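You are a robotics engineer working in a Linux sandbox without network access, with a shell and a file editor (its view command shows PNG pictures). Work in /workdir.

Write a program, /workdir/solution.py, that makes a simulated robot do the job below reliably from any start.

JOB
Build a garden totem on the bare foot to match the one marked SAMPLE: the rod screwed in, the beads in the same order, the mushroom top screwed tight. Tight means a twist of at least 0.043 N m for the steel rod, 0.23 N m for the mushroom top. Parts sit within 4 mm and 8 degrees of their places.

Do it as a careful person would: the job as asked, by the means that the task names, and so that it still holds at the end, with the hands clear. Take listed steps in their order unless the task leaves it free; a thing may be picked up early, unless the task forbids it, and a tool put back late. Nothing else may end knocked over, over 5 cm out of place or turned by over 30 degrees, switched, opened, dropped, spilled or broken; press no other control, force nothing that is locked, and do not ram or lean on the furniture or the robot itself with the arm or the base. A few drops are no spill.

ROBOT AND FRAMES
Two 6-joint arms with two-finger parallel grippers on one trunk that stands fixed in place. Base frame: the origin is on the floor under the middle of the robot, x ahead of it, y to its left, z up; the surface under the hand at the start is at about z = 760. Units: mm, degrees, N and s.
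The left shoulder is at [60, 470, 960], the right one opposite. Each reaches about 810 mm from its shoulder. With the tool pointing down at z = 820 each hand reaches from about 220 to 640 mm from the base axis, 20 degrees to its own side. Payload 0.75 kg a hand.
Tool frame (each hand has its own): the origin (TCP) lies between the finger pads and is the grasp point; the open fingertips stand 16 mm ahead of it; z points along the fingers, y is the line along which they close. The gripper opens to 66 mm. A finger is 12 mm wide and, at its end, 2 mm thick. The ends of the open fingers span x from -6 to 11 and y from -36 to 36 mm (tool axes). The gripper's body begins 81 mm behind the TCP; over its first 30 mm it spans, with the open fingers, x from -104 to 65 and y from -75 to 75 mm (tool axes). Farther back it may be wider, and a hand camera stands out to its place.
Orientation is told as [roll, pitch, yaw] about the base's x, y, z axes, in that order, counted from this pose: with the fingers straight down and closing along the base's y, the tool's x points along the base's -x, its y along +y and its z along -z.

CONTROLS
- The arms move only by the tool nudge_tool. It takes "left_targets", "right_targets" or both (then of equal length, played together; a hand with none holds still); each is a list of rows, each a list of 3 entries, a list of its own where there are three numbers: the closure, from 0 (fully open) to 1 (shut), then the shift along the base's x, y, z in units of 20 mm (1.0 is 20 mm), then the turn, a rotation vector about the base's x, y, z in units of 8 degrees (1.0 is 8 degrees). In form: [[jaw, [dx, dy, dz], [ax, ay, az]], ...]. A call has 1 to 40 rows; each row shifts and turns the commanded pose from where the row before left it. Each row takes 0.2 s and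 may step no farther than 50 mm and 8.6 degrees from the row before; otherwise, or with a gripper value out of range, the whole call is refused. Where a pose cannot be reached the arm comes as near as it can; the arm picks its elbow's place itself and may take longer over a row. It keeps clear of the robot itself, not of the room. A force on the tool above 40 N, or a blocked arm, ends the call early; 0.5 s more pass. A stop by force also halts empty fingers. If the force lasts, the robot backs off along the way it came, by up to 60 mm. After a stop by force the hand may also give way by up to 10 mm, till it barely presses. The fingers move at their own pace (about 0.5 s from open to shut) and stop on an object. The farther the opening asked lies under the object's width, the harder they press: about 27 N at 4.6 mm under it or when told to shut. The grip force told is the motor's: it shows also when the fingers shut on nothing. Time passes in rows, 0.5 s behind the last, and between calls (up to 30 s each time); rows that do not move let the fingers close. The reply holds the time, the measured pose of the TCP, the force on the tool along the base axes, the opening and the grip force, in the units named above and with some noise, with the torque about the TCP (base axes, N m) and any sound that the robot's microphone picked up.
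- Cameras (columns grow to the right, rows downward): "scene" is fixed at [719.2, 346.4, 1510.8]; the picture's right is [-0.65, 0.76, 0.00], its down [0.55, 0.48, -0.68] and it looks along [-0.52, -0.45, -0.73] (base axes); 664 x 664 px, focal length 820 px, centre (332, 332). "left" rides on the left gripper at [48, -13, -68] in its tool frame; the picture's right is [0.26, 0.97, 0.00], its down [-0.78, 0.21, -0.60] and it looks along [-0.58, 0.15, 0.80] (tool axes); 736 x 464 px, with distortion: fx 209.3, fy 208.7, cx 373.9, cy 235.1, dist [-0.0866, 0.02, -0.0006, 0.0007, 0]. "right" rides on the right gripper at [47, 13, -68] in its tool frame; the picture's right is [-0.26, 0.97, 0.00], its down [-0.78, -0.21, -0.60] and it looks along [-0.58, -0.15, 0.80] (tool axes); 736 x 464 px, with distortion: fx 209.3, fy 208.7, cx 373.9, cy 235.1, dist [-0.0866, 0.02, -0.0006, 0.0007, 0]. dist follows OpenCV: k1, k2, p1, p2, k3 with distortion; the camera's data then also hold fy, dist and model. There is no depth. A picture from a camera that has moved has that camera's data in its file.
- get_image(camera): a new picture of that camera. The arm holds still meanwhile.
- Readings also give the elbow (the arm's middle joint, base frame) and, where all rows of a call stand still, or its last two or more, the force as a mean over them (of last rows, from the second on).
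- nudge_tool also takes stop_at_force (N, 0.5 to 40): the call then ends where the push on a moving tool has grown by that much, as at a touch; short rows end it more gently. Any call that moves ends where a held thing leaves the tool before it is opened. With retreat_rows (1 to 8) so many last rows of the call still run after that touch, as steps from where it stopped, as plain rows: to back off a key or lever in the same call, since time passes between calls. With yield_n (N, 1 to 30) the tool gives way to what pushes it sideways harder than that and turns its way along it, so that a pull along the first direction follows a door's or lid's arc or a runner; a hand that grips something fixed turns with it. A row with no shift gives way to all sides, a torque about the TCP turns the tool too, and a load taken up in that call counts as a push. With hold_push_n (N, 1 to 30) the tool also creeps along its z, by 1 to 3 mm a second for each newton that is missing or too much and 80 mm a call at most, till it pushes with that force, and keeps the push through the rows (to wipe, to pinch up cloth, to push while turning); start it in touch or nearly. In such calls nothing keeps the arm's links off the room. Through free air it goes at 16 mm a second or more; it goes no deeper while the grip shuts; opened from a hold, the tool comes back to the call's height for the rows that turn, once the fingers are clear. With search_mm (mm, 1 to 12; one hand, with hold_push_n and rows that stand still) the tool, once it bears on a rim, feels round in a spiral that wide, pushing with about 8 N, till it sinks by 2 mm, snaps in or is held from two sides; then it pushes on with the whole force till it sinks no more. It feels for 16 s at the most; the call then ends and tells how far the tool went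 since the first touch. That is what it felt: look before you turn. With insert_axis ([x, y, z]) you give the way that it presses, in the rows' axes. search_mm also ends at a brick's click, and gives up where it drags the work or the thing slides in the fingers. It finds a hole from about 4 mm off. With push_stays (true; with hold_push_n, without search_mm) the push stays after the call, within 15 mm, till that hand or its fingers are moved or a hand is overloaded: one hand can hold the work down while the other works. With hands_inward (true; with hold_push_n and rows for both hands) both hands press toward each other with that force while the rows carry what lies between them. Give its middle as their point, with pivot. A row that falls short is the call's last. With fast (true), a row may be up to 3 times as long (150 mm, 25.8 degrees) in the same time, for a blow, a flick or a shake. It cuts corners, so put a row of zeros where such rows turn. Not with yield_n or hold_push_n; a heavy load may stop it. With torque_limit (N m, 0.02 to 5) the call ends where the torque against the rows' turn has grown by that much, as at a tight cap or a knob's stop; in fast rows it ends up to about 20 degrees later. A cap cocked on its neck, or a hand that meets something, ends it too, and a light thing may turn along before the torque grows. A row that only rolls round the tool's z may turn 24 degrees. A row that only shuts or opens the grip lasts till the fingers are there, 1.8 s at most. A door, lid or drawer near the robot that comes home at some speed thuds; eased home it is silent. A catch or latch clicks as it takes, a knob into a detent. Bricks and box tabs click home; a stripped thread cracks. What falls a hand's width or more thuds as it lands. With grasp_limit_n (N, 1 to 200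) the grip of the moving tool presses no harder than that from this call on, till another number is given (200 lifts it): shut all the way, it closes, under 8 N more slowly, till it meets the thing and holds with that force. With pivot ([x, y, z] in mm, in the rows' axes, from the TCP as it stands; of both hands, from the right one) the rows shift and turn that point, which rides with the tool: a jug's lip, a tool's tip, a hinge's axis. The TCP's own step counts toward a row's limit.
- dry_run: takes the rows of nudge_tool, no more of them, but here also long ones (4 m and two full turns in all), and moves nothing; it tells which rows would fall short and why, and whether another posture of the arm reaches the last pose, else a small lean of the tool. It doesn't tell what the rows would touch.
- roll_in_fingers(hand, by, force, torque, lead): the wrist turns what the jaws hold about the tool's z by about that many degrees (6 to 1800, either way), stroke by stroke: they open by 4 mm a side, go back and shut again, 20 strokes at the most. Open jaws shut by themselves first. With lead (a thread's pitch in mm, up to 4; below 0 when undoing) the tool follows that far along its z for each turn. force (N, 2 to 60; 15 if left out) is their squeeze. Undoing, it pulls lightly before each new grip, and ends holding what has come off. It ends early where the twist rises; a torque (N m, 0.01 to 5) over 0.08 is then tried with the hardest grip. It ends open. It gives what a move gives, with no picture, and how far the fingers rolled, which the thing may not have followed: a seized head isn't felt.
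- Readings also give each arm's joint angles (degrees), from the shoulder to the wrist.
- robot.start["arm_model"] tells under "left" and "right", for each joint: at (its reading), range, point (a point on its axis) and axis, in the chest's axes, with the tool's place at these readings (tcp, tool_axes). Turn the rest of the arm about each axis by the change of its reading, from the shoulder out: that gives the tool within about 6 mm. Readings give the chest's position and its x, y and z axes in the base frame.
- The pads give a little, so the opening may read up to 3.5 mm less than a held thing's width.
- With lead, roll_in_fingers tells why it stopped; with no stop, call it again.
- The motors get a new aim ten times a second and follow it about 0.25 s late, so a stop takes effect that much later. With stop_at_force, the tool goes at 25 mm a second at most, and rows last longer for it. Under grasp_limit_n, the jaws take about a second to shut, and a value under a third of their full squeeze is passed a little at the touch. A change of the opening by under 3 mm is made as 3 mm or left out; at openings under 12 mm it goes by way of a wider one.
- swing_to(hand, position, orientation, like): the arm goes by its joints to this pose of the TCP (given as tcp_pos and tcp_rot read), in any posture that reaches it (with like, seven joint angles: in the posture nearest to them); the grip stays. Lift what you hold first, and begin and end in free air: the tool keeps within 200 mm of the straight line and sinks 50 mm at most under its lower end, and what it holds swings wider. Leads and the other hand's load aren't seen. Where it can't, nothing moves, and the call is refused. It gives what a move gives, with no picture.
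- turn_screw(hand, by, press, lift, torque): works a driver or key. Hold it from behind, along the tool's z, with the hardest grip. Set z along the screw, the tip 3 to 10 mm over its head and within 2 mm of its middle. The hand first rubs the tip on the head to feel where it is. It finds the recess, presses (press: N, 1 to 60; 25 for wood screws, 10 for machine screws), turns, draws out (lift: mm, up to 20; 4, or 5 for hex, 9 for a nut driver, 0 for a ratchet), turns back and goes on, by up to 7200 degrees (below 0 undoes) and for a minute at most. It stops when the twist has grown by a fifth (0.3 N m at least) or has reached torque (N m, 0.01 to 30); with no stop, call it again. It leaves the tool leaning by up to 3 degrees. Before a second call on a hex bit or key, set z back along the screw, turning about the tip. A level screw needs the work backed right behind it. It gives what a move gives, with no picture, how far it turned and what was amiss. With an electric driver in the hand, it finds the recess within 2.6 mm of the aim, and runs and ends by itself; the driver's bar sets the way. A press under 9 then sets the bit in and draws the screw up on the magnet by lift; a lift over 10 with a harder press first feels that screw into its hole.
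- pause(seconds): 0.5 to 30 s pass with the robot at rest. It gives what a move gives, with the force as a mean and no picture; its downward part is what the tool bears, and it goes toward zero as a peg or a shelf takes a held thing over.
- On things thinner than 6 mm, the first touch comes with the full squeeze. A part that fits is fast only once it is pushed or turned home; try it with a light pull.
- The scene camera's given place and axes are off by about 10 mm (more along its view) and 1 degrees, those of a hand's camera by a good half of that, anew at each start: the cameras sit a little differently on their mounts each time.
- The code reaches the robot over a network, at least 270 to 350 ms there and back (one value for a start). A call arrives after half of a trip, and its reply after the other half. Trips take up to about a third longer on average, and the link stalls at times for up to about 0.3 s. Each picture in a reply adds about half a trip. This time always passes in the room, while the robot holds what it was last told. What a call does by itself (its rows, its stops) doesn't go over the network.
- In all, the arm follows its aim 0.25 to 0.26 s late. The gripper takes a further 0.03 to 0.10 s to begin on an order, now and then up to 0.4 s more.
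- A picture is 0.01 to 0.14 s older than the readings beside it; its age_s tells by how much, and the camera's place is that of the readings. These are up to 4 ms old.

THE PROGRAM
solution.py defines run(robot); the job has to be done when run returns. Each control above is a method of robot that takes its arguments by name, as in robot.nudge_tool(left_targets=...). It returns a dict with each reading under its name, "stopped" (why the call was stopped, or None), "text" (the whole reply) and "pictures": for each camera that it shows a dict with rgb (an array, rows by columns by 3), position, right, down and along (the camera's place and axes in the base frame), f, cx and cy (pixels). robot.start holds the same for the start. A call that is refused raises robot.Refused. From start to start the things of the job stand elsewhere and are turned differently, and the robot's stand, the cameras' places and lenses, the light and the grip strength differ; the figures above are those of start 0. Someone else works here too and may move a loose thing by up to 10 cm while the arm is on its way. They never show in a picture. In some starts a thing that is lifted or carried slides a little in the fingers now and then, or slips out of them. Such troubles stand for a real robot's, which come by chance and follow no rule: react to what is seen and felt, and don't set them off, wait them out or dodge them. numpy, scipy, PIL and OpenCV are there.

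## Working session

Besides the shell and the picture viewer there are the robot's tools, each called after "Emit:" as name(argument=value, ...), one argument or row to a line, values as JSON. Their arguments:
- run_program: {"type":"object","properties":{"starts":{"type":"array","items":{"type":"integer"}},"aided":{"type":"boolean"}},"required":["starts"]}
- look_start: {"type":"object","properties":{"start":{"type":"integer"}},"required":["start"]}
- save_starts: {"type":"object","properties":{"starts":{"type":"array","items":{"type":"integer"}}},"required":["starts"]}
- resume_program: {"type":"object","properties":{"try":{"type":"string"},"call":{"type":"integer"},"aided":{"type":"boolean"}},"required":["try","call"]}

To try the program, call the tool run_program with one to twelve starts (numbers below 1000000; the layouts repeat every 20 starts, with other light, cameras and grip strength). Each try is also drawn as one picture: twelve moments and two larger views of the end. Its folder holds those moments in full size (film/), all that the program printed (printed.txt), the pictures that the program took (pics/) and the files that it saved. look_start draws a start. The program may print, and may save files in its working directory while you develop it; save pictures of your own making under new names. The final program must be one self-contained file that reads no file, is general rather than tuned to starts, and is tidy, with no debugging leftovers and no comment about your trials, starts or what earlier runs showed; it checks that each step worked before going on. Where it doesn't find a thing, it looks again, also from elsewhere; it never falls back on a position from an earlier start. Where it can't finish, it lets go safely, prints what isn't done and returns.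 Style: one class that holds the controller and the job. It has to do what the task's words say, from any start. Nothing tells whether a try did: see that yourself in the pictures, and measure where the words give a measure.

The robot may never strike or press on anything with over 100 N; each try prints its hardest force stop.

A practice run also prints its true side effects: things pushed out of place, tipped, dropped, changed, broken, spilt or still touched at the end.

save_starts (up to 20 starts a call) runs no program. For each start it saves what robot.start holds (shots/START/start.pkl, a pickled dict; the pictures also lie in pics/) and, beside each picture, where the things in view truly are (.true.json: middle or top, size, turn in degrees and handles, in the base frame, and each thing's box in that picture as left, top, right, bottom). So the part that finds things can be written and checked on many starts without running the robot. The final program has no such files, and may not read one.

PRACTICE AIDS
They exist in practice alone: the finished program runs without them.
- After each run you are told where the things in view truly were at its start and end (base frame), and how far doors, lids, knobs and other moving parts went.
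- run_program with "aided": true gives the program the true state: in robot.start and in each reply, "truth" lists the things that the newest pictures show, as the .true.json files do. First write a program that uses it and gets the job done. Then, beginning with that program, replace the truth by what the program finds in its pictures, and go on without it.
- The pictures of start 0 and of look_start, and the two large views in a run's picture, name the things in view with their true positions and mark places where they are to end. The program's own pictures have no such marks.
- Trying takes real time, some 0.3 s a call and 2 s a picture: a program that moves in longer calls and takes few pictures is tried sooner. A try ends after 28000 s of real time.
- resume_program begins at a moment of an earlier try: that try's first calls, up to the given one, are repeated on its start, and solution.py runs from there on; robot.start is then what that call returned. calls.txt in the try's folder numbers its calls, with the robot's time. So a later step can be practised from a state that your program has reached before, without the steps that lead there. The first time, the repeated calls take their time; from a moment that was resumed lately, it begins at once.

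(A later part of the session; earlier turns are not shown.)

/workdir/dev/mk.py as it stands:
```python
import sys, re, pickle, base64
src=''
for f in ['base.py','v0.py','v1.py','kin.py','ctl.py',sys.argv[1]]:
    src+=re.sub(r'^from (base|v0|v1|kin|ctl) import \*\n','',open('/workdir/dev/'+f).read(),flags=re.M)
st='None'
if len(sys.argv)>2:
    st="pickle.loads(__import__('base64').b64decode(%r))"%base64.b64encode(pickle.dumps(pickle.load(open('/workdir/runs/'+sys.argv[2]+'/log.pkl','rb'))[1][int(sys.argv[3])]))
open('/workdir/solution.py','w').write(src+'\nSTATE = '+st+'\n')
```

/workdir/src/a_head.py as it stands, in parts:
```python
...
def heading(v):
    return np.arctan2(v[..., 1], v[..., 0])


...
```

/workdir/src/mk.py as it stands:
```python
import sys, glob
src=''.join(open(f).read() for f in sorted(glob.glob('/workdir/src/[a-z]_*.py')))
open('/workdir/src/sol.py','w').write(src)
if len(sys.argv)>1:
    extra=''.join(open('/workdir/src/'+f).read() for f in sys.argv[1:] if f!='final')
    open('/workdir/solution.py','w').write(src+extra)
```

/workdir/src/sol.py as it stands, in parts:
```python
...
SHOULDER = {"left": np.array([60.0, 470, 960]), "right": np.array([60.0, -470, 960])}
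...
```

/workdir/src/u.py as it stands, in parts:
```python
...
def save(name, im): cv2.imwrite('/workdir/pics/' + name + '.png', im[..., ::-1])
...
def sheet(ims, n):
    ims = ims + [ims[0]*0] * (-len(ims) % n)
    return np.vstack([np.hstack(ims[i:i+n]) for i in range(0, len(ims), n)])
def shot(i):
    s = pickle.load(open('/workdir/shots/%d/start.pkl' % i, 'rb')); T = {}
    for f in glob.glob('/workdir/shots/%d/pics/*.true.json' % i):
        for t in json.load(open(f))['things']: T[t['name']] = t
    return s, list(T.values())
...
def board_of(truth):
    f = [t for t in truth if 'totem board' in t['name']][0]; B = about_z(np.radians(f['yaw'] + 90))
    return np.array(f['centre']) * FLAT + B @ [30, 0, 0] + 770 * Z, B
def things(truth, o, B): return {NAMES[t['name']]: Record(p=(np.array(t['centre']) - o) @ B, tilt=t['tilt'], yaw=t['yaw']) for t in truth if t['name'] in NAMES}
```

```bash
cd /workdir; cat dev/p7.py dev/p8.py dev/p9.py dev/p10.py dev/p11.py; ls runs; ls runs/015_start20* | head -30; cat shots/0/pics/000_scene.true.json | head -80
```

```text
up = np.array([0, 0, 1.]); GP = np.array([2, 0, 7.])
def at(P, R, g=GP): return P - R @ g
def setup(s):
    h = 'left'; foot = s.o * [1, 1, 0]
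    az = np.degrees(np.arctan2(*(foot - SH[h])[1::-1])); D = np.linalg.norm((foot - SH[h])[:2]); tilt, half = (0, 120) if D < 550 else (30, 48)
    return h, foot, az, tilt, half
def strokes(s, n, zg, wopen, name, limit=None, push=4, looks=2, force=200):
    h, foot, az, tilt, half = setup(s); kw = dict(astep=20, fast=True) if tilt == 0 else dict(astep=6)
    for i in range(n):
        s.grip(h, wopen, False); z = zg(); c = foot + up * z
        s.follow(h, [(at(c, orient(b, tilt)), orient(b, tilt)) for b in np.linspace(azimuth(s, h), az + half, 13)[1:]], **kw)
        if i < looks: s.look(h, False); R = orient(az + half, tilt); s.settle(h, at(c, R), R, (1, 1, 3, 1.5, 1.5, 3))
        s.grip(h, 0, False, grasp_limit_n=force); y0 = s.true(name).yaw; T = []
        bs = np.linspace(az + half, az - half, 13)[1:]
        r = s.follow(h, [(at(c - up * push, orient(b, tilt)), orient(b, tilt)) for b in bs], free=False, hold=2, **kw, **({'torque_limit': limit} if limit else {}))
        t = s.true(name); f = s.true('foot'); e = s.miss(h, at(c, orient(az - half, tilt)), orient(az - half, tilt))
        print(len(s.log) - 1, 'stroke', i, 'turn', round((y0 - t.yaw) % 360), t.p, t.tilt, 'foot', f.p, f.yaw, f.tilt, 'e', e.round(1), 'Fz', r[h + '_wrist_force'][2], 'Tz', r[h + '_wrist_torque'][2], 'g', r[h + '_grip_width'], r[h + '_grasp_force'], r['stopped'] or '')
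        if r['stopped']: s.grip(h, wopen, False); s.sync(h); return
        if i < looks: s.look(h, False)
def azimuth(s, h):
    R = s.pose(h)[1]; h, foot, az, tilt, half = setup(s)
    return az + (np.degrees(np.arctan2(-R[0, 1], R[1, 1])) - az + 180) % 360 - 180
def main(s):
    h, foot, az, tilt, half = setup(s); rod = s.true('rod').p * [1, 1, 0]; R = orient(az, tilt)
    s.go('right', (280, -470, 1100), orient(0, 0), step=40); s.look(h); s.grip(h, 30)
    s.go(h, at(rod + up * 960, R), R); s.look(h)
    s.go(h, at(rod + up * 930, R), R); s.look(h)
    s.go(h, at(rod + up * 892, R), R, True); s.look(h); s.settle(h, at(rod + up * 892, R), R)
    s.grip(h, 0); s.truth('rod')
    s.go(h, at(rod + up * 940, R), R, step=12); s.truth('rod')
    s.go(h, at(foot + up * 940, R), R); s.look(h); s.truth('rod')
    s.go(h, at(foot + up * 928, R), R, True); s.look(h); s.settle(h, at(foot + up * 928, R), R); s.truth('rod')
    s.go(h, at(foot + up * 914, R), R, step=3, free=False); s.truth('rod', 'foot')
    strokes(s, 16 if tilt == 0 else 38, lambda: 912, 20, 'rod')
    s.grip(h, 30); s.go(h, at(foot + up * 970, R), R); s.look(h); s.truth('rod', 'foot')
up = np.array([0, 0, 1.]); GP = np.array([2, 0, 7.])
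def at(P, R, g=GP): return P - R @ g
def setup(s):
    h = 'left'; foot = s.o * [1, 1, 0]
    az = np.degrees(np.arctan2(*(foot - SH[h])[1::-1])); D = np.linalg.norm((foot - SH[h])[:2]); tilt, half = (0, 120) if D < 550 else (30, 48)
    return h, foot, az, tilt, half
def strokes(s, n, zg, wopen, name, limit=None, push=4, looks=2, force=200):
    h, foot, az, tilt, half = setup(s); kw = dict(astep=20, fast=True) if tilt == 0 else dict(astep=8)
    for i in range(n):
        s.grip(h, wopen, False); z = zg(); c = foot + up * z
        s.follow(h, [(at(c, orient(b, tilt)), orient(b, tilt)) for b in np.linspace(azimuth(s, h), az + half, 14)[1:]], **kw)
        if i < looks: s.look(h, False); R = orient(az + half, tilt); s.settle(h, at(c, R), R, (1, 1, 3, 1.5, 1.5, 3))
        s.grip(h, 0, False, grasp_limit_n=force); y0 = s.true(name).yaw; T = []
        bs = np.linspace(az + half, az - half, 14)[1:]
        r = s.follow(h, [(at(c - up * push, orient(b, tilt)), orient(b, tilt)) for b in bs], free=False, hold=2, **kw, **({'torque_limit': limit} if limit else {}))
        t = s.true(name); f = s.true('foot'); e = s.miss(h, at(c, orient(az - half, tilt)), orient(az - half, tilt))
        print(len(s.log) - 1, 'stroke', i, 'turn', round((y0 - t.yaw) % 360), t.p, t.tilt, 'foot', f.p, f.yaw, f.tilt, 'e', e.round(1), 'Fz', r[h + '_wrist_force'][2], 'Tz', r[h + '_wrist_torque'][2], 'g', r[h + '_grip_width'], r[h + '_grasp_force'], r['stopped'] or '')
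        if r['stopped']: s.grip(h, wopen, False); s.sync(h); return
        if i < looks: s.look(h, False)
def azimuth(s, h):
    R = s.pose(h)[1]; h, foot, az, tilt, half = setup(s)
    return az + (np.degrees(np.arctan2(-R[0, 1], R[1, 1])) - az + 180) % 360 - 180

def main(s):
    h, foot, az, tilt0, half = setup(s); level = 800
    for name, H in (('blue', 30), ('yellow', 15), ('green', 36), ('pink', 15), ('purple', 26), ('mushroom', 39)):
        b = s.true(name); p = b.p.copy(); a = np.degrees(np.arctan2(*(p - SH[h])[1::-1])); tilt = 25 if name in ('blue', 'green') else 0
        R = orient(a, tilt); R2 = orient(az, tilt); low = 16 * np.cos(np.radians(tilt)) + 9 * np.sin(np.radians(tilt))
        zc = min(H / 2, 15); p[2] = b.z[0] + zc; g = np.array([2, 0, 7.]); dz = max(0, low + 2.5 - zc + (R @ g)[2]); g = g - R.T @ up * dz
        s.grip(h, 66, False); s.follow(h, [(s.pose(h)[0] * [1, 1, 0] + up * 985, s.pose(h)[1]), (at(p * [1, 1, 0] + up * 950, R), R), (at(p + up * 70, R, g), R)]); s.look(h)
        s.go(h, at(p, R, g), R, True, step=15); s.look(h); s.grip(h, 0); s.truth(name)
        s.follow(h, [(at(p + up * 30, R, g), R), (at(p * [1, 1, 0] + up * 965, R, g), R), (at(foot + up * 965, R2, g), R2)]); s.look(h); s.truth(name)
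        c = foot + up * (934 + zc + 6); s.go(h, at(c, R2, g), R2, True); s.look(h); s.truth(name)
        for i in range(2):
            d = (foot - s.true(name).p) * [1, 1, 0]; c = c + d * 0.8; s.settle(h, at(c, R2, g), R2)
        s.truth(name, 'foot')
        if name == 'mushroom':
            for z in (3, 7, 11, 15): s.go(h, at(c - up * z, R2, g), R2, free=False); s.truth(name)
            break
        s.go(h, at(c - up * 16, R2, g), R2, step=4, free=False); s.truth(name, 'foot')
        z = max(level + zc + 1, 934 - (74 + g[2]) / np.cos(np.radians(tilt)))
        s.go(h, at(c * [1, 1, 0] + up * z, R2, g), R2, step=12, free=False); s.truth(name, 'foot'); s.look(h); s.grip(h, 66); s.truth(name, 'foot'); level += H
    s.look(h); s.truth('mushroom', cam='scene')
up = np.array([0, 0, 1.]); GP = np.array([2, 0, 7.])
def at(P, R, g=GP): return P - R @ g
def setup(s):
    h = 'left'; foot = s.o * [1, 1, 0]
    az = np.degrees(np.arctan2(*(foot - SH[h])[1::-1])); D = np.linalg.norm((foot - SH[h])[:2]); tilt, half = (0, 120) if D < 550 else (30, 48)
    return h, foot, az, tilt, half
def strokes(s, n, zg, wopen, name, limit=None, push=4, looks=2, force=200):
    h, foot, az, tilt, half = setup(s); kw = dict(astep=20, fast=True) if tilt == 0 else dict(astep=8)
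    for i in range(n):
        s.grip(h, wopen, False); z = zg(); c = foot + up * z
        s.follow(h, [(at(c, orient(b, tilt)), orient(b, tilt)) for b in np.linspace(azimuth(s, h), az + half, 14)[1:]], **kw)
        if i < looks: s.look(h, False); R = orient(az + half, tilt); s.settle(h, at(c, R), R, (1, 1, 3, 1.5, 1.5, 3))
        s.grip(h, 0, False, grasp_limit_n=force); y0 = s.true(name).yaw; T = []
        bs = np.linspace(az + half, az - half, 14)[1:]
        r = s.follow(h, [(at(c - up * push, orient(b, tilt)), orient(b, tilt)) for b in bs], free=False, hold=2, **kw, **({'torque_limit': limit} if limit else {}))
        t = s.true(name); f = s.true('foot'); e = s.miss(h, at(c, orient(az - half, tilt)), orient(az - half, tilt))
        print(len(s.log) - 1, 'stroke', i, 'turn', round((y0 - t.yaw) % 360), t.p, t.tilt, 'foot', f.p, f.yaw, f.tilt, 'e', e.round(1), 'Fz', r[h + '_wrist_force'][2], 'Tz', r[h + '_wrist_torque'][2], 'g', r[h + '_grip_width'], r[h + '_grasp_force'], r['stopped'] or '')
        if r['stopped']: s.grip(h, wopen, False); s.sync(h); return
        if i < looks: s.look(h, False)
def azimuth(s, h):
    R = s.pose(h)[1]; h, foot, az, tilt, half = setup(s)
    return az + (np.degrees(np.arctan2(-R[0, 1], R[1, 1])) - az + 180) % 360 - 180


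def main(s):
    h, foot, az, tilt, half = setup(s); c = foot + up * 942
    def turn(b0, b1, force, n, **kw):
        s.grip(h, 62, False); s.follow(h, [(at(c, orient(b, 0)), orient(b, 0)) for b in np.linspace(azimuth(s, h), b0, 14)[1:]], astep=24, fast=True)
        s.grip(h, 0, False, grasp_limit_n=force); tot = 0
        for k in range(n):
            y0 = s.true('mushroom').yaw; bs = np.linspace(azimuth(s, h), b0 + (b1 - b0) * (k + 1) / n, 2 + int(abs(b1 - b0) / n / 20))[1:]
            r = s.follow(h, [(at(c - up * 2, orient(b, 0)), orient(b, 0)) for b in bs], free=False, hold=0, **kw)
            t = s.true('mushroom'); f = s.true('foot'); d = round((y0 - t.yaw + 60) % 360 - 60); tot += d
            print(len(s.log) - 1, force, 'turn', d, t.z, t.tilt, 'foot', f.p, f.yaw, f.tilt, 'board', s.true('board').yaw, 'az %.1f' % (azimuth(s, h) - bs[-1]), 'Fz', r[h + '_wrist_force'][2], 'Tz', r[h + '_wrist_torque'][2], 'g', r[h + '_grip_width'], r[h + '_grasp_force'], r['stopped'] or '')
            if r['stopped']: s.grip(h, 62, False); s.sync(h); break
        return tot
    for i in range(10):
        if turn(az + 120, az - 120, 8, 1, astep=24, fast=True) < 150: break
    for force in (8, 12, 18):
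        turn(az + 30, az - 30, force, 3, astep=5)
    for lim in (.2, .3, .5):
        turn(az + 30, az - 30, 200, 1, astep=3, torque_limit=lim)
    turn(az + 90, az - 90, 200, 12, astep=3)
    s.grip(h, 66); s.go(h, foot + up * 1000, orient(az, 0)); s.look(h)
def main(s):
    up = np.array([0, 0, 1.]); h = 'right'; c = s.true('sample').p * [1, 1, 0]
    s.go('left', (280, 470, 1100), orient(0, 0), step=40); s.look(h); s.grip(h, 66)
    for az, tilt, d, z in ((20, 35, 90, 990), (20, 50, 80, 950), (20, 60, 70, 915), (20, 60, 70, 880), (0, 65, 70, 850), (0, 65, 70, 900), (0, 65, 70, 945)):
        R = orient(az, tilt); p = c - d * np.array([np.cos(np.radians(az)), np.sin(np.radians(az)), 0]) + up * z
        print(np.degrees(s.aim(h, p, R)).round())
        s.trace(h, list(np.linspace(s.q(h), s.aim(h, p, R), 12)[1:])); s.look(h)
up = np.array([0, 0, 1.]); GP = np.array([3, 0, 7.])
def main(s):
    foot = s.o * [1, 1, 0]; sam = foot + s.B @ [32, -185, 0]; rod = foot + s.B @ [-10, -85, 0]
    h = 'left'; s.go('right', (280, -470, 1100), orient(0, 0), step=40); s.look(h, False)
    names = ['blue', 'yellow', 'green', 'pink', 'purple', 'mushroom']; P = {n: s.true(n) for n in names}
    names = [n for n in names if P[n] and P[n].tilt < 3 and np.linalg.norm((P[n].p - SH[h])[:2]) < 575 and np.linalg.norm((P[n].p - rod)[:2]) > 120 and np.linalg.norm((P[n].p - sam)[:2]) > 170][:3]
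    for name in names + ['rod']:
        b = s.true(name); p = b.p.copy(); a = np.degrees(np.arctan2(*(p - SH[h])[1::-1])); R = orient(a, 0); p[2] = b.z[0] + 12
        if name == 'rod':
            if np.linalg.norm((p - SH[h])[:2]) > 690: break
            R = orient(a, 40); p[2] = 892
        else: s.follow(h, [(s.pose(h)[0] * [1, 1, 0] + up * 930, R)], step=40)
        s.grip(h, 66 if name != 'rod' else 30, False); s.follow(h, [(p * [1, 1, 0] + up * (930 if name != 'rod' else 970), R), (p + up * 60 - R @ GP, R)], step=40); s.look(h, False)
        c = s.true(name)
        if np.linalg.norm(c.p - b.p) > 3: print('MOVED', name, b.p, c.p, c.tilt); p[:2] = c.p[:2]; s.follow(h, [(p + up * 60 - R @ GP, R)])
        s.follow(h, [(p - R @ GP, R)], step=15); s.grip(h, 0, False); out = []
        def rel():
            t = s.true(name); a, A = s.pose(h); out.append('%s t%s y%d w%.1f' % ((t.p - a).round().astype(int), t.tilt, t.yaw, s.last[h + '_grip_width']))
        rel()
        for d in ((0, 0, 50), (-30, 30, 50), (-30, 30, 90), (0, 0, 90), (0, 0, 50), (0, 0, 1)):
            r = s.follow(h, [(p + d - R @ GP, R)], step=15); rel()
            if r['stopped']: s.look(h, False); s.sync(h); break
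        print(len(s.log) - 1, name, ' | '.join(out)); s.grip(h, 66, False)
002_start1
003_start2
004_start2
005_start2
006_start2
007_start2
008_start2
009_start0
009_start7
010_start2
010_start7
011_start2
012_start2
013_start2
014_start7
015_start20
015_start21
015_start22
015_start23
015_start24
015_start25
015_start27
015_start29
015_start32
015_start34
015_start35
015_start37
calls.txt
film
film.png
log.pkl
pics
printed.txt
solution.py
{"time_s": 0.0, "things": [{"name": "blue bead", "centre": [305.0, -56.0, 785.0], "size": [50.0, 50.0, 30.0], "yaw": 60.0, "tilt": 0, "foot_top_z": [770.0, 800.0], "box": [283, 378, 328, 425]}, {"name": "yellow bead", "centre": [306.0, -153.0, 778.0], "size": [54.0, 54.0, 15.0], "yaw": -118.0, "tilt": 0, "foot_top_z": [770.0, 785.0], "box": [222, 343, 269, 382]}, {"name": "green bead", "centre": [484.0, -146.0, 788.0], "size": [42.0, 42.0, 36.0], "yaw": -23.0, "tilt": 0, "foot_top_z": [770.0, 806.0], "box": [107, 433, 148, 473]}, {"name": "pink bead", "centre": [304.0, 231.0, 768.0], "size": [50.0, 50.0, 15.0], "yaw": 177.0, "tilt": 0, "foot_top_z": [760.0, 775.0], "box": [494, 542, 549, 595]}, {"name": "purple bead", "centre": [450.0, 66.0, 783.0], "size": [34.0, 34.0, 26.0], "yaw": -89.0, "tilt": 0, "foot_top_z": [770.0, 796.0], "box": [276, 537, 312, 579]}, {"name": "steel rod", "centre": [415.0, -135.0, 842.0], "size": [8.0, 8.0, 144.0], "yaw": -90.0, "tilt": 0, "foot_top_z": [770.0, 914.0], "box": [164, 340, 187, 417]}, {"name": "mushroom top", "centre": [369.0, 152.0, 790.0], "size": [50.0, 50.0, 39.0], "yaw": -52.0, "tilt": 0, "foot_top_z": [770.0, 809.0], "box": [391, 527, 444, 579]}, {"name": "sample totem", "centre": [457.0, -235.0, 866.0], "size": [80.0, 80.0, 192.0], "yaw": -90.0, "tilt": 0, "foot_top_z": [770.0, 962.0], "box":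 [37, 272, 149, 443]}, {"name": "bare totem foot", "centre": [425.0, -50.0, 785.0], "size": [80.0, 80.0, 30.0], "yaw": -90.0, "tilt": 0, "foot_top_z": [770.0, 800.0], "box": [177, 428, 284, 525]}, {"name": "totem board", "centre": [395.0, -50.0, 780.0], "size": [470.0, 220.0, 40.0], "yaw": -90.0, "tilt": 0, "foot_top_z": [760.0, 800.0], "box": [40, 305, 492, 664]}, {"name": "phone", "centre": [659.0, 183.0, 765.0], "size": [153.0, 76.0, 10.0], "yaw": -126.0, "tilt": 0, "foot_top_z": [760.0, 770.0]}]}
```

View /workdir/start0/pics/000_scene.png

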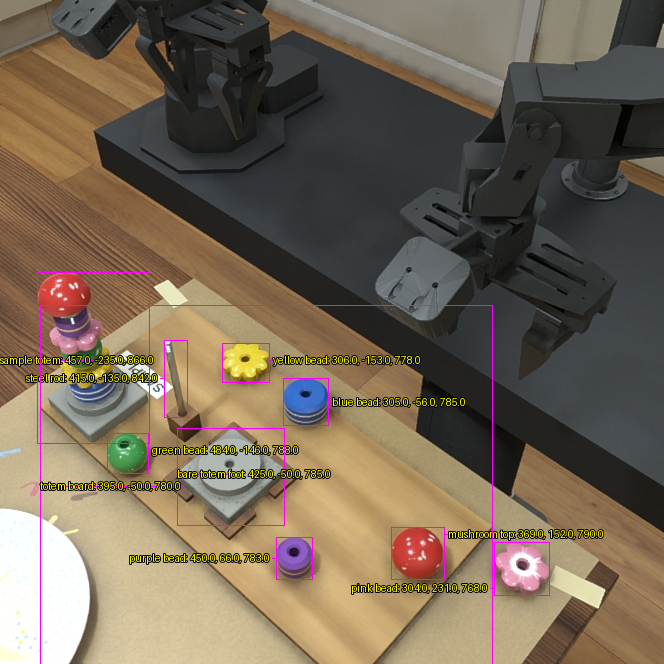

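View /workdir/start0/pics/000_right.png

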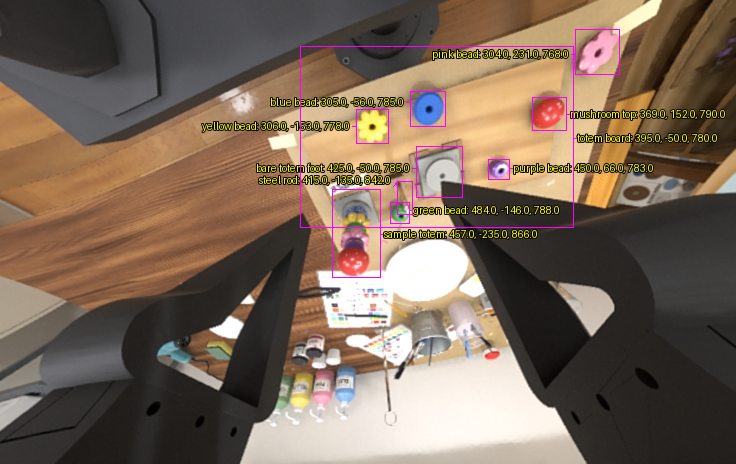

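```bash
cd /workdir/src; python3 mk.py; cat > t0.py <<'E'
from u import *
for i in range(20):
    s,T=shot(i); o,B=board_of(T); P=things(T,o,B)
    print(i,o[:2].round(),int(np.degrees(heading(B[:,0]))),' '.join('%s(%d,%d,%d%s)'%(k[:2],*v.p, '' if v.tilt<2 else ' t%d'%v.tilt) for k,v in sorted(P.items()) if k!='rod'), '| reach', ' '.join('%d/%d'%tuple(np.linalg.norm((o+B@v.p-SHOULDER[h])[:2]) for h in SHOULDER) for k,v in sorted(P.items())), 'foot %d/%d'%tuple(np.linalg.norm((o-SHOULDER[h])[:2]) for h in SHOULDER))
E
python3 t0.py; cat ../runs/015_start20/calls.txt | head -20; python3 - <<'E'
import pickle
s=pickle.load(open('/workdir/shots/0/start.pkl','rb')); print(s.keys()); print(s['text'][:1500]); print(s['arm_model']['left'])
E
```

```text
0 [425. -50.] 0 bl(-120,-6,15) gr(59,-96,18) pi(-121,281,-2) pu(25,116,13) to(-56,202,20) ye(-119,-103,8) | reach 580/481 747/533 341/742 561/662 701/488 443/694 669/401 foot 635/556
1 [475. 100.] 0 bl(-127,-88,15) gr(-157,-241,10 t9) pi(51,280,-2) pu(-163,112,7 t90) to(-92,0,20) ye(-11,165,8) | reach 541/561 663/418 474/969 360/727 609/631 491/655 453/838 foot 555/705
2 [375. 100.] 0 bl(-113,-15,15) gr(-119,-192,18) pi(-27,226,8) pu(38,-91,13) to(78,83,20) ye(-121,108,8) | reach 434/590 595/425 321/846 580/595 547/572 486/762 326/705 foot 485/651
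3 [425.  50.] 0 bl(-160,-86,10 t16) gr(35,-105,18) pi(-76,223,8) pu(-45,82,13) to(-46,144,20) ye(72,274,-2) | reach 545/479 660/576 349/797 465/681 617/561 421/736 460/906 foot 556/635
4 [475.   0.] 0 bl(-95,-115,15) gr(-158,58,10 t14) pi(-91,275,-2) pu(-101,-44,13) to(-79,98,20) ye(72,184,8) | reach 666/477 485/587 378/812 602/529 687/558 501/659 564/815 foot 626/626
5 [475.   0.] 0 bl(-161,-138,10 t15) gr(-55,-188,18) pi(-58,248,4 t19) pu(-129,105,13) to(-110,-43,20) ye(74,191,8) | reach 658/418 750/457 420/801 463/642 687/558 596/524 562/822 foot 626/626
6 [ 375. -200.] 0 bl(-69,-117,15) gr(-54,-219,18) pi(-104,1,8) pu(-126,192,13) to(3,82,20) ye(-67,271,-2) | reach 824/289 926/265 701/343 514/499 814/356 668/474 469/595 foot 740/414
7 [525.  50.] 0 bl(-123,-115,15) gr(-109,-4,18) pi(25,291,-2) pu(-126,106,13) to(-50,96,20) ye(30,105,8) | reach 634/530 553/626 506/947 462/711 679/629 526/742 586/797 foot 626/697
8 [425. -50.] 0 bl(-111,123,15) gr(-129,-46,18) pi(-17,195,8) pu(61,184,13) to(-132,43,20) ye(-1,115,8) | reach 471/599 613/442 476/706 542/739 701/488 530/518 544/647 foot 635/556
9 [525.  50.] 0 bl(-86,-73,15) gr(-57,-173,18) pi(-18,126,8) pu(-163,-184,3) to(-86,20,20) ye(-150,110,5 t19) | reach 621/586 719/535 535/785 675/451 679/629 551/659 441/704 foot 626/697
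10 [425. -50.] 0 bl(-119,-84,15) gr(45,-100,18) pi(-158,184,3 t16) pu(-9,173,13) to(-127,23,20) ye(0,251,3 t16) | reach 652/416 743/520 394/638 497/691 701/488 551/502 453/763 foot 635/556
11 [525.   0.] 0 bl(-149,-123,13 t25) gr(-117,-205,18) pi(-89,148,8) pu(-86,23,13) to(15,128,20) ye(-10,275,-2) | reach 671/469 759/437 495/723 586/621 717/596 589/766 495/872 foot 661/661
12 [475. 100.] 0 bl(-152,115,12 t21) gr(-124,-205,18) pi(83,247,4 t19) pu(-45,-181,13) to(43,109,20) ye(-131,-4,8) | reach 366/733 644/466 512/956 663/536 609/631 527/819 469/633 foot 555/705
13 [619. -88.] 45 bl(-34,105,15) gr(-106,46,18) pi(-146,139,6 t24) pu(-166,-116,3) to(-95,290,10) ye(31,269,-2) | reach 685/631 750/564 666/519 921/554 874/688 508/593 521/711 foot 789/677
14 [525.  50.] 0 bl(-153,-82,11 t20) gr(-62,-259,8) pi(-88,88,8) pu(-121,-212,13) to(5,150,20) ye(-152,268,-2) | reach 591/537 789/480 502/715 719/461 679/629 542/818 347/847 foot 626/697
15 [425.  50.] 0 bl(-155,-165,11 t19) gr(52,-83,18) pi(40,210,8) pu(73,78,13) to(-116,-40,20) ye(-7,100,8) | reach 621/412 653/604 456/834 555/741 617/561 523/540 480/715 foot 556/635
16 [525.  50.] 0 bl(-133,-261,5) gr(-124,-93,18) pi(-93,25,8) pu(-172,35,3) to(17,151,20) ye(66,-82,8) | reach 757/421 615/546 542/659 483/627 679/629 551/826 730/688 foot 626/697
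17 [475.  50.] 0 bl(-95,-59,15) gr(-105,-158,18) pi(-135,253,3 t15) pu(-109,48,13) to(-39,201,20) ye(87,101,6 t22) | reach 576/561 655/476 326/822 481/645 647/594 435/813 594/798 foot 590/665
18 [425. -50.] 0 bl(-130,-30,15) gr(49,-91,18) pi(-76,261,-2) pu(-161,146,3) to(141,181,11 t131) ye(-60,105,8) | reach 598/455 738/528 388/739 426/601 701/488 609/785 515/607 foot 635/556
19 [619. -89.] 45 bl(-149,-142,12 t25) gr(-116,12,18) pi(-121,283,-2) pu(-161,87,3) to(18,215,20) ye(-8,98,8) | reach 944/580 787/559 521/566 721/504 875/687 575/689 692/657 foot 790/676
1 1.0 s swing_to
2 2.1 s swing_to
3 4.9 s nudge_tool
4 5.3 s get_image
5 8.2 s nudge_tool
6 9.3 s nudge_tool
7 11.8 s nudge_tool
8 12.2 s get_image
9 14.5 s nudge_tool
10 16.3 s nudge_tool
11 18.2 s nudge_tool
12 19.9 s nudge_tool
13 21.6 s nudge_tool
14 23.4 s nudge_tool
15 25.1 s nudge_tool
16 27.1 s nudge_tool
17 28.4 s nudge_tool
18 30.5 s nudge_tool
19 31.6 s nudge_tool
20 34.5 s nudge_tool
dict_keys(['stopped', 'text', 't', 'left_tcp_pos', 'left_tcp_rot', 'left_wrist_force', 'left_wrist_torque', 'left_grip_width', 'left_grasp_force', 'left_joint angles', 'left_elbow', 'right_tcp_pos', 'right_tcp_rot', 'right_wrist_force', 'right_wrist_torque', 'right_grip_width', 'right_grasp_force', 'right_joint angles', 'right_elbow', 'chest position', 'chest axes', 'pictures', 'arm_model'])
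t: 0.0
left_tcp_pos: [318.0, 154.1, 1047.3]
left_tcp_rot: [0.7, 0.6, -0.2]
left_wrist_force: [0.2, 0.6, -0.1]
left_wrist_torque: [0.01, -0.04, 0.02]
left_grip_width: 66.0
left_grasp_force: 0.1
left_joint angles: [50.8, 10.0, 0.0, 79.5, 0.0, 91.4, 50.5]
left_elbow: [130.2, 384.1, 1245.0]
right_tcp_pos: [310.9, -168.1, 1109.8]
right_tcp_rot: [-0.7, 0.4, 0.2]
right_wrist_force: [-0.7, -0.9, 0.9]
right_wrist_torque: [-0.01, -0.04, -0.05]
right_grip_width: 66.0
right_grasp_force: 0.0
right_joint angles: [50.3, 8.2, 0.0, 70.0, -0.1, 102.7, 50.1]
right_elbow: [125.0, -392.0, 1248.1]
chest position: [-0.1, 0.2, 960.0]
chest axes: [[1.0, -0.0002, 0.0], [0.0002, 1.0, 0.0], [0.0, 0.0, 1.0]]
{'at': [50.76, 10.04, 0.0, 79.53, 0.02, 91.36, 50.51], 'range': [[-175.0, 175.0], [-104.0, 70.0], [0.0, 0.0], [2.0, 178.0], [-175.0, 175.0], [-105.0, 126.0], [-175.0, 175.0]], 'point': [[60.0, 470.0, -48.1], [60.0, 470.0, 0.0], [60.0, 470.0, 0.0], [130.2, 384.1, 285.0], [256.7, 229.2, 286.5], [320.0, 151.7, 287.3], [318.9, 153.0, 182.5]], 'axis': [[0.0, 0.0, -1.0], [0.7745, 0.6326, 0.0], [0.0, 0.0, 0.0], [0.7745, 0.6326, 0.0], [-0.6326, 0.7744, -0.0075], [0.7745, 0.6326, -0.0004], [0.0105, -0.0123, 0.9999]], 'slides': [False, False, False, False, False, False, False], 'tcp': [317.9, 154.2, 87.5], 'tool_axes': [[-0.9999, 0.0035, 0.0098], [0.0036, 0.9999, 0.0123], [-0.0097, 0.0123, -0.9999]]}
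```

```bash
cd /workdir; grep -l search_mm dev/*.py runs/*/solution.py; ls runs/011_start2/pics runs/014_start7/pics runs/015_start20/pics; cd src; cat > t2.py <<'E'
from u import *
fs=sorted(glob.glob('/workdir/runs/011_start2/pics/*left.png'))
ims=[cv2.imread(f)[...,::-1][60:330,220:560] for f in fs]
print(len(ims))
save('a',sheet([cv2.resize(i,None,fx=1,fy=1) for i in ims[:30]],5))
E
python3 t2.py
```

```text
runs/011_start2/pics:
122_left.json
122_left.png
127_left.json
127_left.png
129_left.json
129_left.png
133_left.json
133_left.png
135_left.json
135_left.png
141_left.json
141_left.png
146_left.json
146_left.png
148_left.json
148_left.png
151_left.json
151_left.png
158_left.json
158_left.png
164_left.json
164_left.png
169_left.json
169_left.png
172_left.json
172_left.png
175_left.json
175_left.png
177_left.json
177_left.png
186_left.json
186_left.png
190_left.json
190_left.png
193_left.json
193_left.png
197_left.json
197_left.png
199_left.json
199_left.png
203_left.json
203_left.png
207_left.json
207_left.png
213_left.json
213_left.png
216_left.json
216_left.png
219_left.json
219_left.png
225_left.json
225_left.png
229_left.json
229_left.png
231_left.json
231_left.png
234_left.json
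234_left.png
239_left.json
239_left.png
245_left.json
245_left.png
246_scene.json
246_scene.png

runs/014_start7/pics:
000_left.json
000_left.png
000_right.json
000_right.png
000_scene.json
000_scene.png
004_right.json
004_right.png
008_right.json
008_right.png
011_right.json
011_right.png
013_right.json
013_right.png
016_right.json
016_right.png
018_right.json
018_right.png
021_right.json
021_right.png
023_right.json
023_right.png

runs/015_start20/pics:
000_left.json
000_left.png
000_right.json
000_right.png
000_scene.json
000_scene.png
004_left.json
004_left.png
010_left.json
010_left.png
026_left.json
026_left.png
043_left.json
043_left.png
31
```

View /workdir/pics/a.png

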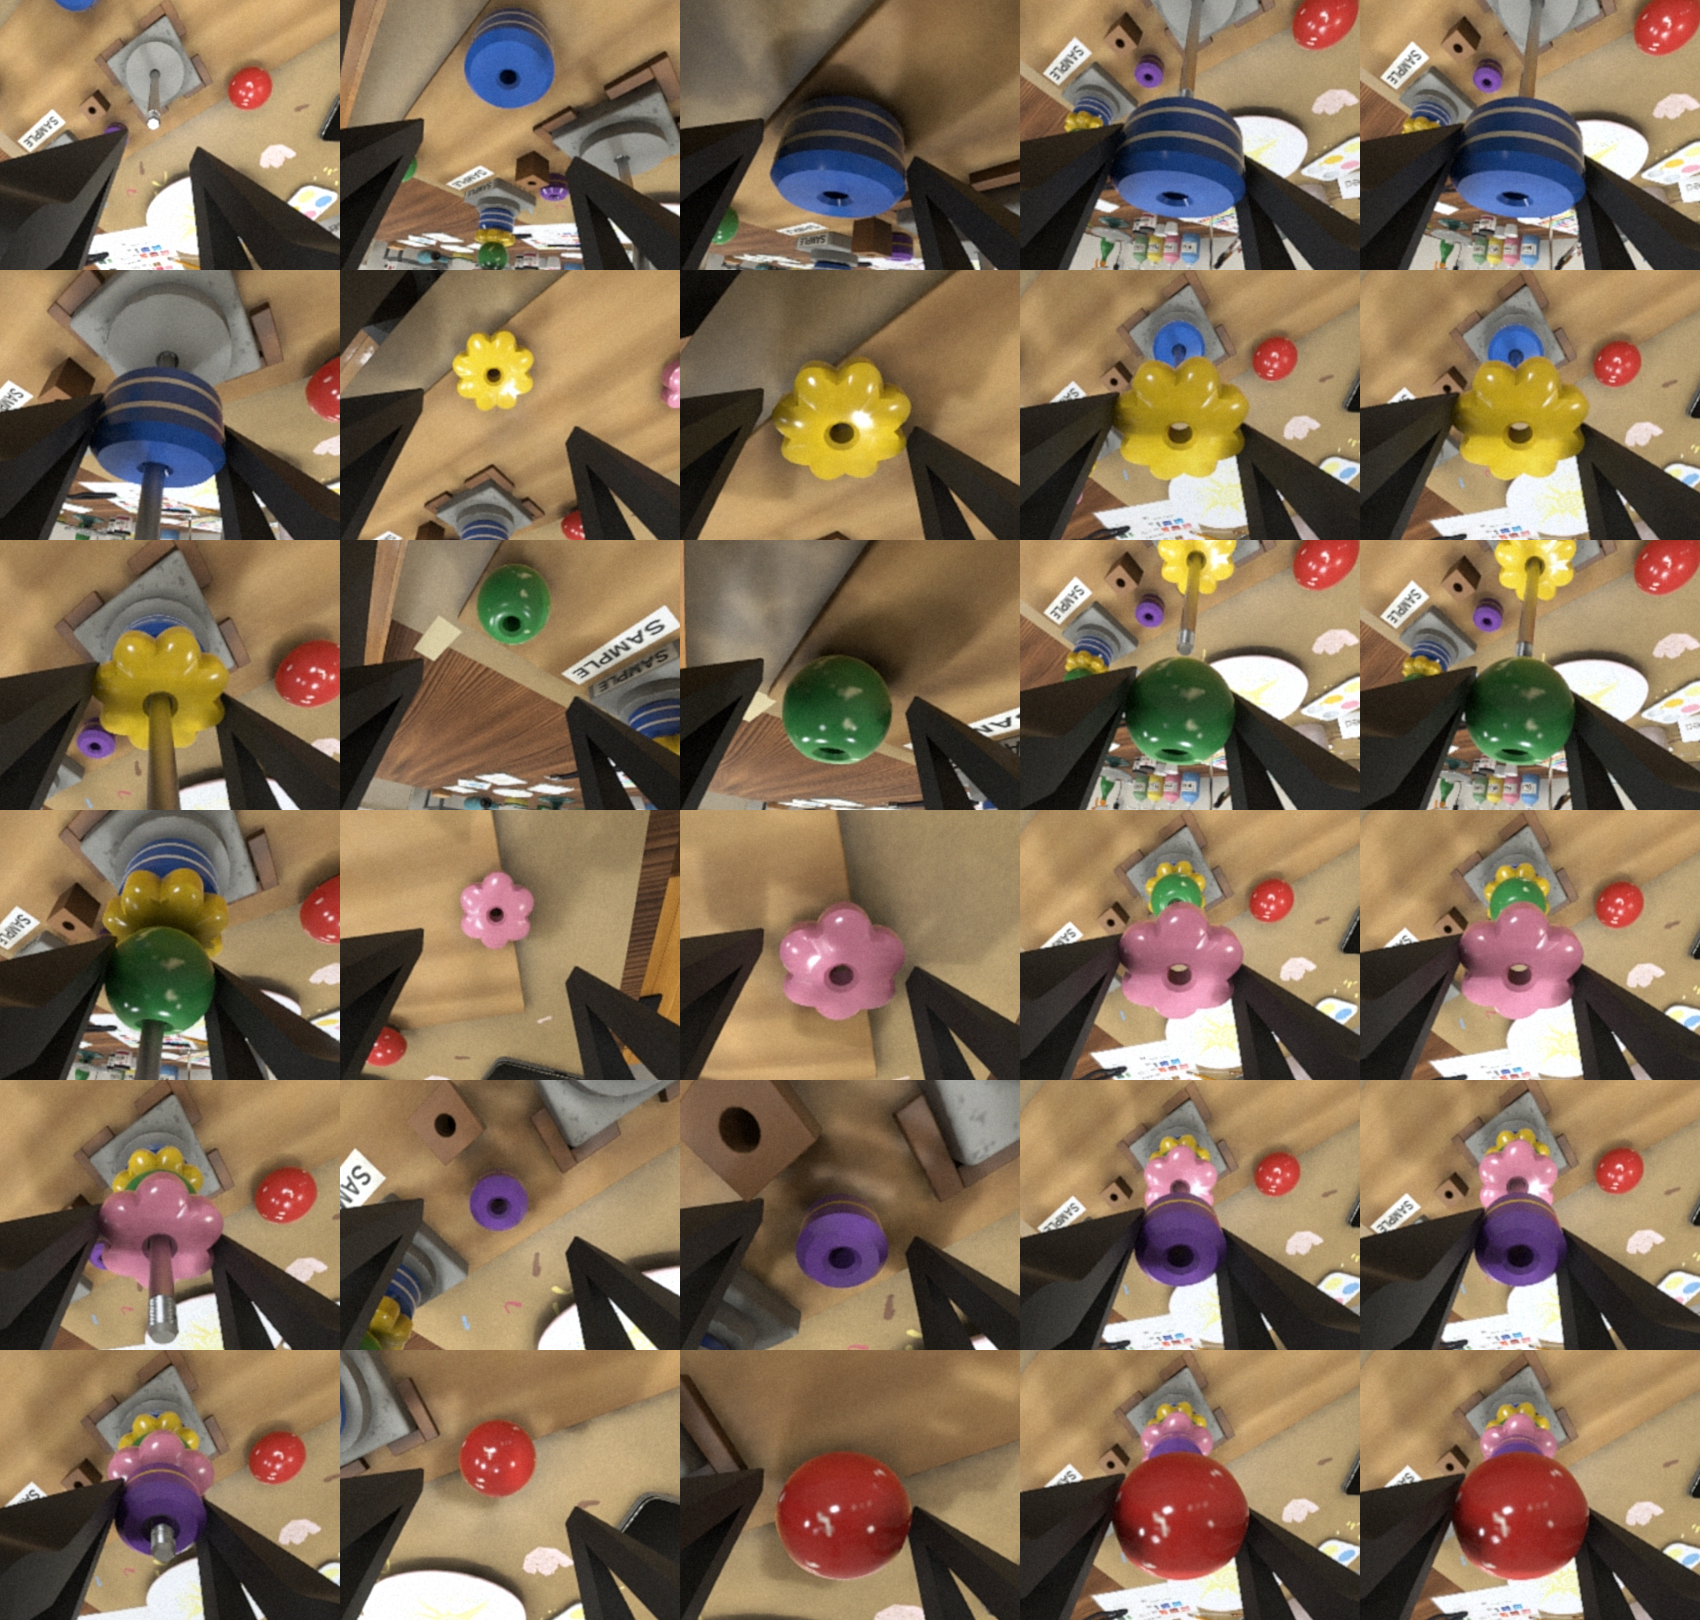

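```bash
cd /workdir/src; cat > t2.py <<'E'
from u import *
def crop(f,b,k): 
    im=cv2.imread(f)[...,::-1]; return cv2.resize(im[b[1]:b[3],b[0]:b[2]],None,fx=k,fy=k,interpolation=cv2.INTER_CUBIC)
R='/workdir/runs/014_start7/pics/'
save('a',sheet([crop(R+'%03d_right.png'%n,(230,0,530,400),2) for n in (13,16,18,21)],4)[:, :])
E
python3 t2.py; grep -A12 "go \[" ../runs/011_start2/printed.txt | grep -E "bead|top|go " | cut -c1-170 | head -60
```

```text
6 go [ 0.5  0.4  1.2  0.2 -0.1  0. ] [1.0] p [261.   85.7 791. ] z [ 0.194 -0.377 -0.906] F [0.7, -1.3, 3.5] T [0.2, 0.07, -0.04] w 65.9 0.0 
     8 blue bead [263.0, 85.0, 785.0] yaw 22.0 tilt 0 [770.0, 800.0]
     10 blue bead [377.0, 99.0, 964.0] yaw 35.0 tilt 0 [948.0, 979.0]
11 go [-0.1 -0.4  0.3 -0.2  0.   0.1] [0.5] p [374.4 101.2 961.9] z [ 0.274 -0.32  -0.907] F [0.2, 0.0, 3.5] T [0.16, 0.2, 0.0] w 49.0 27.0 
     12 blue bead [376.0, 99.0, 955.0] yaw 35.0 tilt 0 [940.0, 970.0]
     15 blue bead [375.0, 100.0, 955.0] yaw 35.0 tilt 0 [939.0, 970.0]
16 go [-0.3  0.7 -0.1 -0.2 -0.1  0. ]  p [373.8 101.8 946.3] z [ 0.271 -0.319 -0.908] F [0.7, -0.6, 3.0] T [0.15, 0.19, 0.05] w 49.0 26.9 
     16 blue bead [376.0, 100.0, 939.0] yaw 36.0 tilt 0 [924.0, 954.0]
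17 go [-0.4  0.3 -0.5 -0.3 -0.   0.2]  p [373.9 102.1 852.3] z [ 0.272 -0.319 -0.908] F [1.1, -1.2, 2.9] T [0.2, 0.14, -0.07] w 49.0 26.8 
     17 blue bead [375.0, 100.0, 846.0] yaw 35.0 tilt 0 [831.0, 861.0]
     19 blue bead [376.0, 100.0, 815.0] yaw 36.0 tilt 0 [800.0, 830.0]
23 go [ 0.1  0.6 -0.  -0.1 -0.1  0.2] [0.8] p [255.1 205.8 788.5] z [-0.002  0.001 -1.   ] F [1.5, -0.8, 4.1] T [0.16, 0.18, 0.09] w 65.9 0.0 
     25 yellow bead [254.0, 207.0, 778.0] yaw 34.0 tilt 0 [770.0, 785.0]
     27 yellow bead [375.0, 98.0, 965.0] yaw 38.0 tilt 0 [957.0, 972.0]
32 go [-0.1  1.4 -0.1  0.3  0.1 -0.1] [1.8, 2.0, 1.8, 1.2, 1.1] p [376.7  99.1 959.4] z [ 0.003  0.006 -1.   ] F [-1.0, 1.5, -2.6] T [0.18, 0.01, -0.02] w 53.3 27.5 
     33 yellow bead [376.0, 100.0, 948.0] yaw 38.0 tilt 1 [940.0, 956.0]
     36 yellow bead [375.0, 100.0, 946.0] yaw 38.0 tilt 1 [938.0, 954.0]
37 go [-0.1  0.5  0.3 -0.4 -0.3 -0.1]  p [376.4  98.8 942.2] z [-0.005  0.007 -1.   ] F [0.8, -1.8, 4.0] T [0.26, 0.11, 0.01] w 53.3 26.9 
     37 yellow bead [375.0, 100.0, 930.0] yaw 38.0 tilt 1 [922.0, 938.0]
38 go [-0.2  0.4 -1.1 -0.3 -0.2 -0.1]  p [376.5  98.9 861.1] z [-0.004  0.005 -1.   ] F [1.3, -1.4, 3.3] T [0.23, 0.14, 0.0] w 53.3 26.7 
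     38 yellow bead [375.0, 100.0, 849.0] yaw 38.0 tilt 1 [841.0, 857.0]
     40 yellow bead [375.0, 101.0, 838.0] yaw 38.0 tilt 0 [830.0, 845.0]
45 go [ 0.  -1.1 -0.9 -0.4  0.1 -0.1] [1.5, 1.0] p [256.1 -90.6 790.6] z [ 0.143 -0.399 -0.906] F [0.3, -4.6, 2.9] T [0.2, 0.07, -0.02] w 65.9 0.1 
     47 green bead [257.0, -92.0, 788.0] yaw -90.0 tilt 0 [770.0, 806.0]
     49 green bead [376.0, 100.0, 967.0] yaw -68.0 tilt 0 [949.0, 985.0]
50 go [-0.1 -0.8  0.   0.1  0.1  0.1] [1.0] p [374.3 101.6 962.2] z [ 0.275 -0.323 -0.905] F [2.5, -2.5, 3.1] T [0.12, 0.18, -0.01] w 38.9 27.2 
     51 green bead [376.0, 101.0, 959.0] yaw -68.0 tilt 0 [940.0, 977.0]
     56 green bead [374.0, 101.0, 958.0] yaw -68.0 tilt 0 [940.0, 976.0]
57 go [ 0.1 -0.2 -0.5 -0.  -0.3 -0.1]  p [373.4 101.9 946.7] z [ 0.27  -0.321 -0.908] F [0.5, -0.9, 3.8] T [0.15, 0.2, 0.01] w 38.9 27.5 
     57 green bead [375.0, 101.0, 943.0] yaw -68.0 tilt 0 [925.0, 961.0]
58 go [-0.1 -0.2 -1.1 -0.  -0.2 -0.1]  p [373.6 101.9 869.3] z [ 0.271 -0.321 -0.907] F [1.2, -0.9, 2.6] T [0.17, 0.11, 0.0] w 38.9 27.1 
     58 green bead [375.0, 101.0, 866.0] yaw -68.0 tilt 0 [848.0, 884.0]
     60 green bead [375.0, 101.0, 863.0] yaw -68.0 tilt 0 [845.0, 881.0]
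65 go [ 1.  -1.2 -0.6  0.  -0.  -0.1] [2.0, 1.1] p [348.9 325.  788.9] z [ 0.002 -0.002 -1.   ] F [-1.2, 1.3, 1.0] T [0.03, 0.07, 0.05] w 65.9 0.0 
     67 pink bead [348.0, 324.0, 778.0] yaw 165.0 tilt 0 [770.0, 785.0]
     69 pink bead [376.0, 100.0, 964.0] yaw 142.0 tilt 0 [957.0, 972.0]
70 go [-0.3  0.4  1.2 -0.2 -0.  -0. ] [0.9] p [376.6  98.1 957.3] z [-0.001  0.003 -1.   ] F [1.8, -1.5, 3.5] T [0.24, 0.07, -0.01] w 48.2 26.5 
     71 pink bead [376.0, 99.0, 945.0] yaw 142.0 tilt 0 [938.0, 953.0]
     72 pink bead [375.0, 100.0, 946.0] yaw 142.0 tilt 0 [938.0, 953.0]
73 go [-0.2  0.6  0.5 -0.2 -0.2  0. ]  p [375.7  98.6 942. ] z [-0.003  0.003 -1.   ] F [0.4, -0.8, 2.2] T [0.23, 0.13, 0.03] w 48.2 26.7 
     73 pink bead [374.0, 100.0, 930.0] yaw 142.0 tilt 1 [922.0, 938.0]
74 go [-0.1  0.4  0.1 -0.1 -0.1 -0.3]  p [375.6  98.9 900.4] z [-0.001  0.002 -1.   ] F [1.3, -1.8, 6.4] T [0.18, 0.12, 0.04] w 48.2 26.3 
     74 pink bead [374.0, 100.0, 889.0] yaw 142.0 tilt 0 [881.0, 896.0]
     76 pink bead [374.0, 100.0, 889.0] yaw 142.0 tilt 0 [881.0, 896.0]
83 go [ 0.6 -0.2  2.5 -0.4 -0.1  0.1] [1.5, 1.4, 1.3, 1.0] p [413.5   7.3 790.5] z [-0.001  0.003 -1.   ] F [5.1, -7.9, -5.2] T [-0.02, -0.12, 0.01] w 65.9 0.1 
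     85 purple bead [413.0, 8.0, 784.0] yaw -170.0 tilt 0 [771.0, 797.0]
     87 purple bead [373.0, 100.0, 961.0] yaw -167.0 tilt 1 [948.0, 974.0]
89 go [ 1.2 -1.1  1.9 -0.1 -0.3 -0.1] [2.2, 0.6] p [376.7  98.7 959.8] z [ 0.002 -0.001 -1.   ] F [-4.9, 6.7, -3.5] T [-0.07, 0.06, 0.01] w 32.8 26.5 
     90 purple bead [377.0, 99.0, 952.0] yaw -166.0 tilt 1 [939.0, 965.0]
     92 purple bead [375.0, 101.0, 951.0] yaw -167.0 tilt 0 [938.0, 965.0]
93 go [ 0.5  0.1 -0.7 -0.3 -0.1 -0. ]  p [375.8  98.3 944.7] z [-0.001  0.004 -1.   ] F [1.4, -0.3, 3.5] T [0.22, 0.08, -0.05] w 32.8 27.1 
     93 purple bead [375.0, 100.0, 936.0] yaw -166.0 tilt 0 [923.0, 949.0]
94 go [ 0.7  0.3 -0.8 -0.3 -0.3 -0.1]  p [375.6  98.1 917.8] z [-0.006  0.005 -1.   ] F [0.9, -1.6, 7.2] T [0.29, 0.15, -0.01] w 32.8 26.7 
     94 purple bead [374.0, 100.0, 909.0] yaw -166.0 tilt 0 [896.0, 922.0]
     96 purple bead [374.0, 100.0, 909.0] yaw -166.0 tilt 0 [896.0, 922.0]
100 go [ 0.4  0.6  0.3  0.  -0.1  0.2] [0.9] p [454.2 181.2 791.7] z [-0.002 -0.    -1.   ] F [1.1, -0.6, 3.4] T [0.16, 0.2, -0.03] w 65.9 0.0 
     102 mushroom top [453.0, 182.0, 790.0] yaw 76.0 tilt 0 [770.0, 809.0]
     104 mushroom top [376.0, 100.0, 970.0] yaw 62.0 tilt 0 [950.0, 990.0]
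108 go [ 0.8 -0.5  1.1 -0.4 -0.4  0.3] [1.4, 1.2, 1.5, 0.9] p [376.2  98.  963.2] z [-0.001 -0.002 -1.   ] F [7.7, -8.2, -0.6] T [0.14, 0.19, -0.01] w 48.6 26.8 
     109 mushroom top [375.0, 100.0, 960.0] yaw 62.0 tilt 0 [941.0, 980.0]
```

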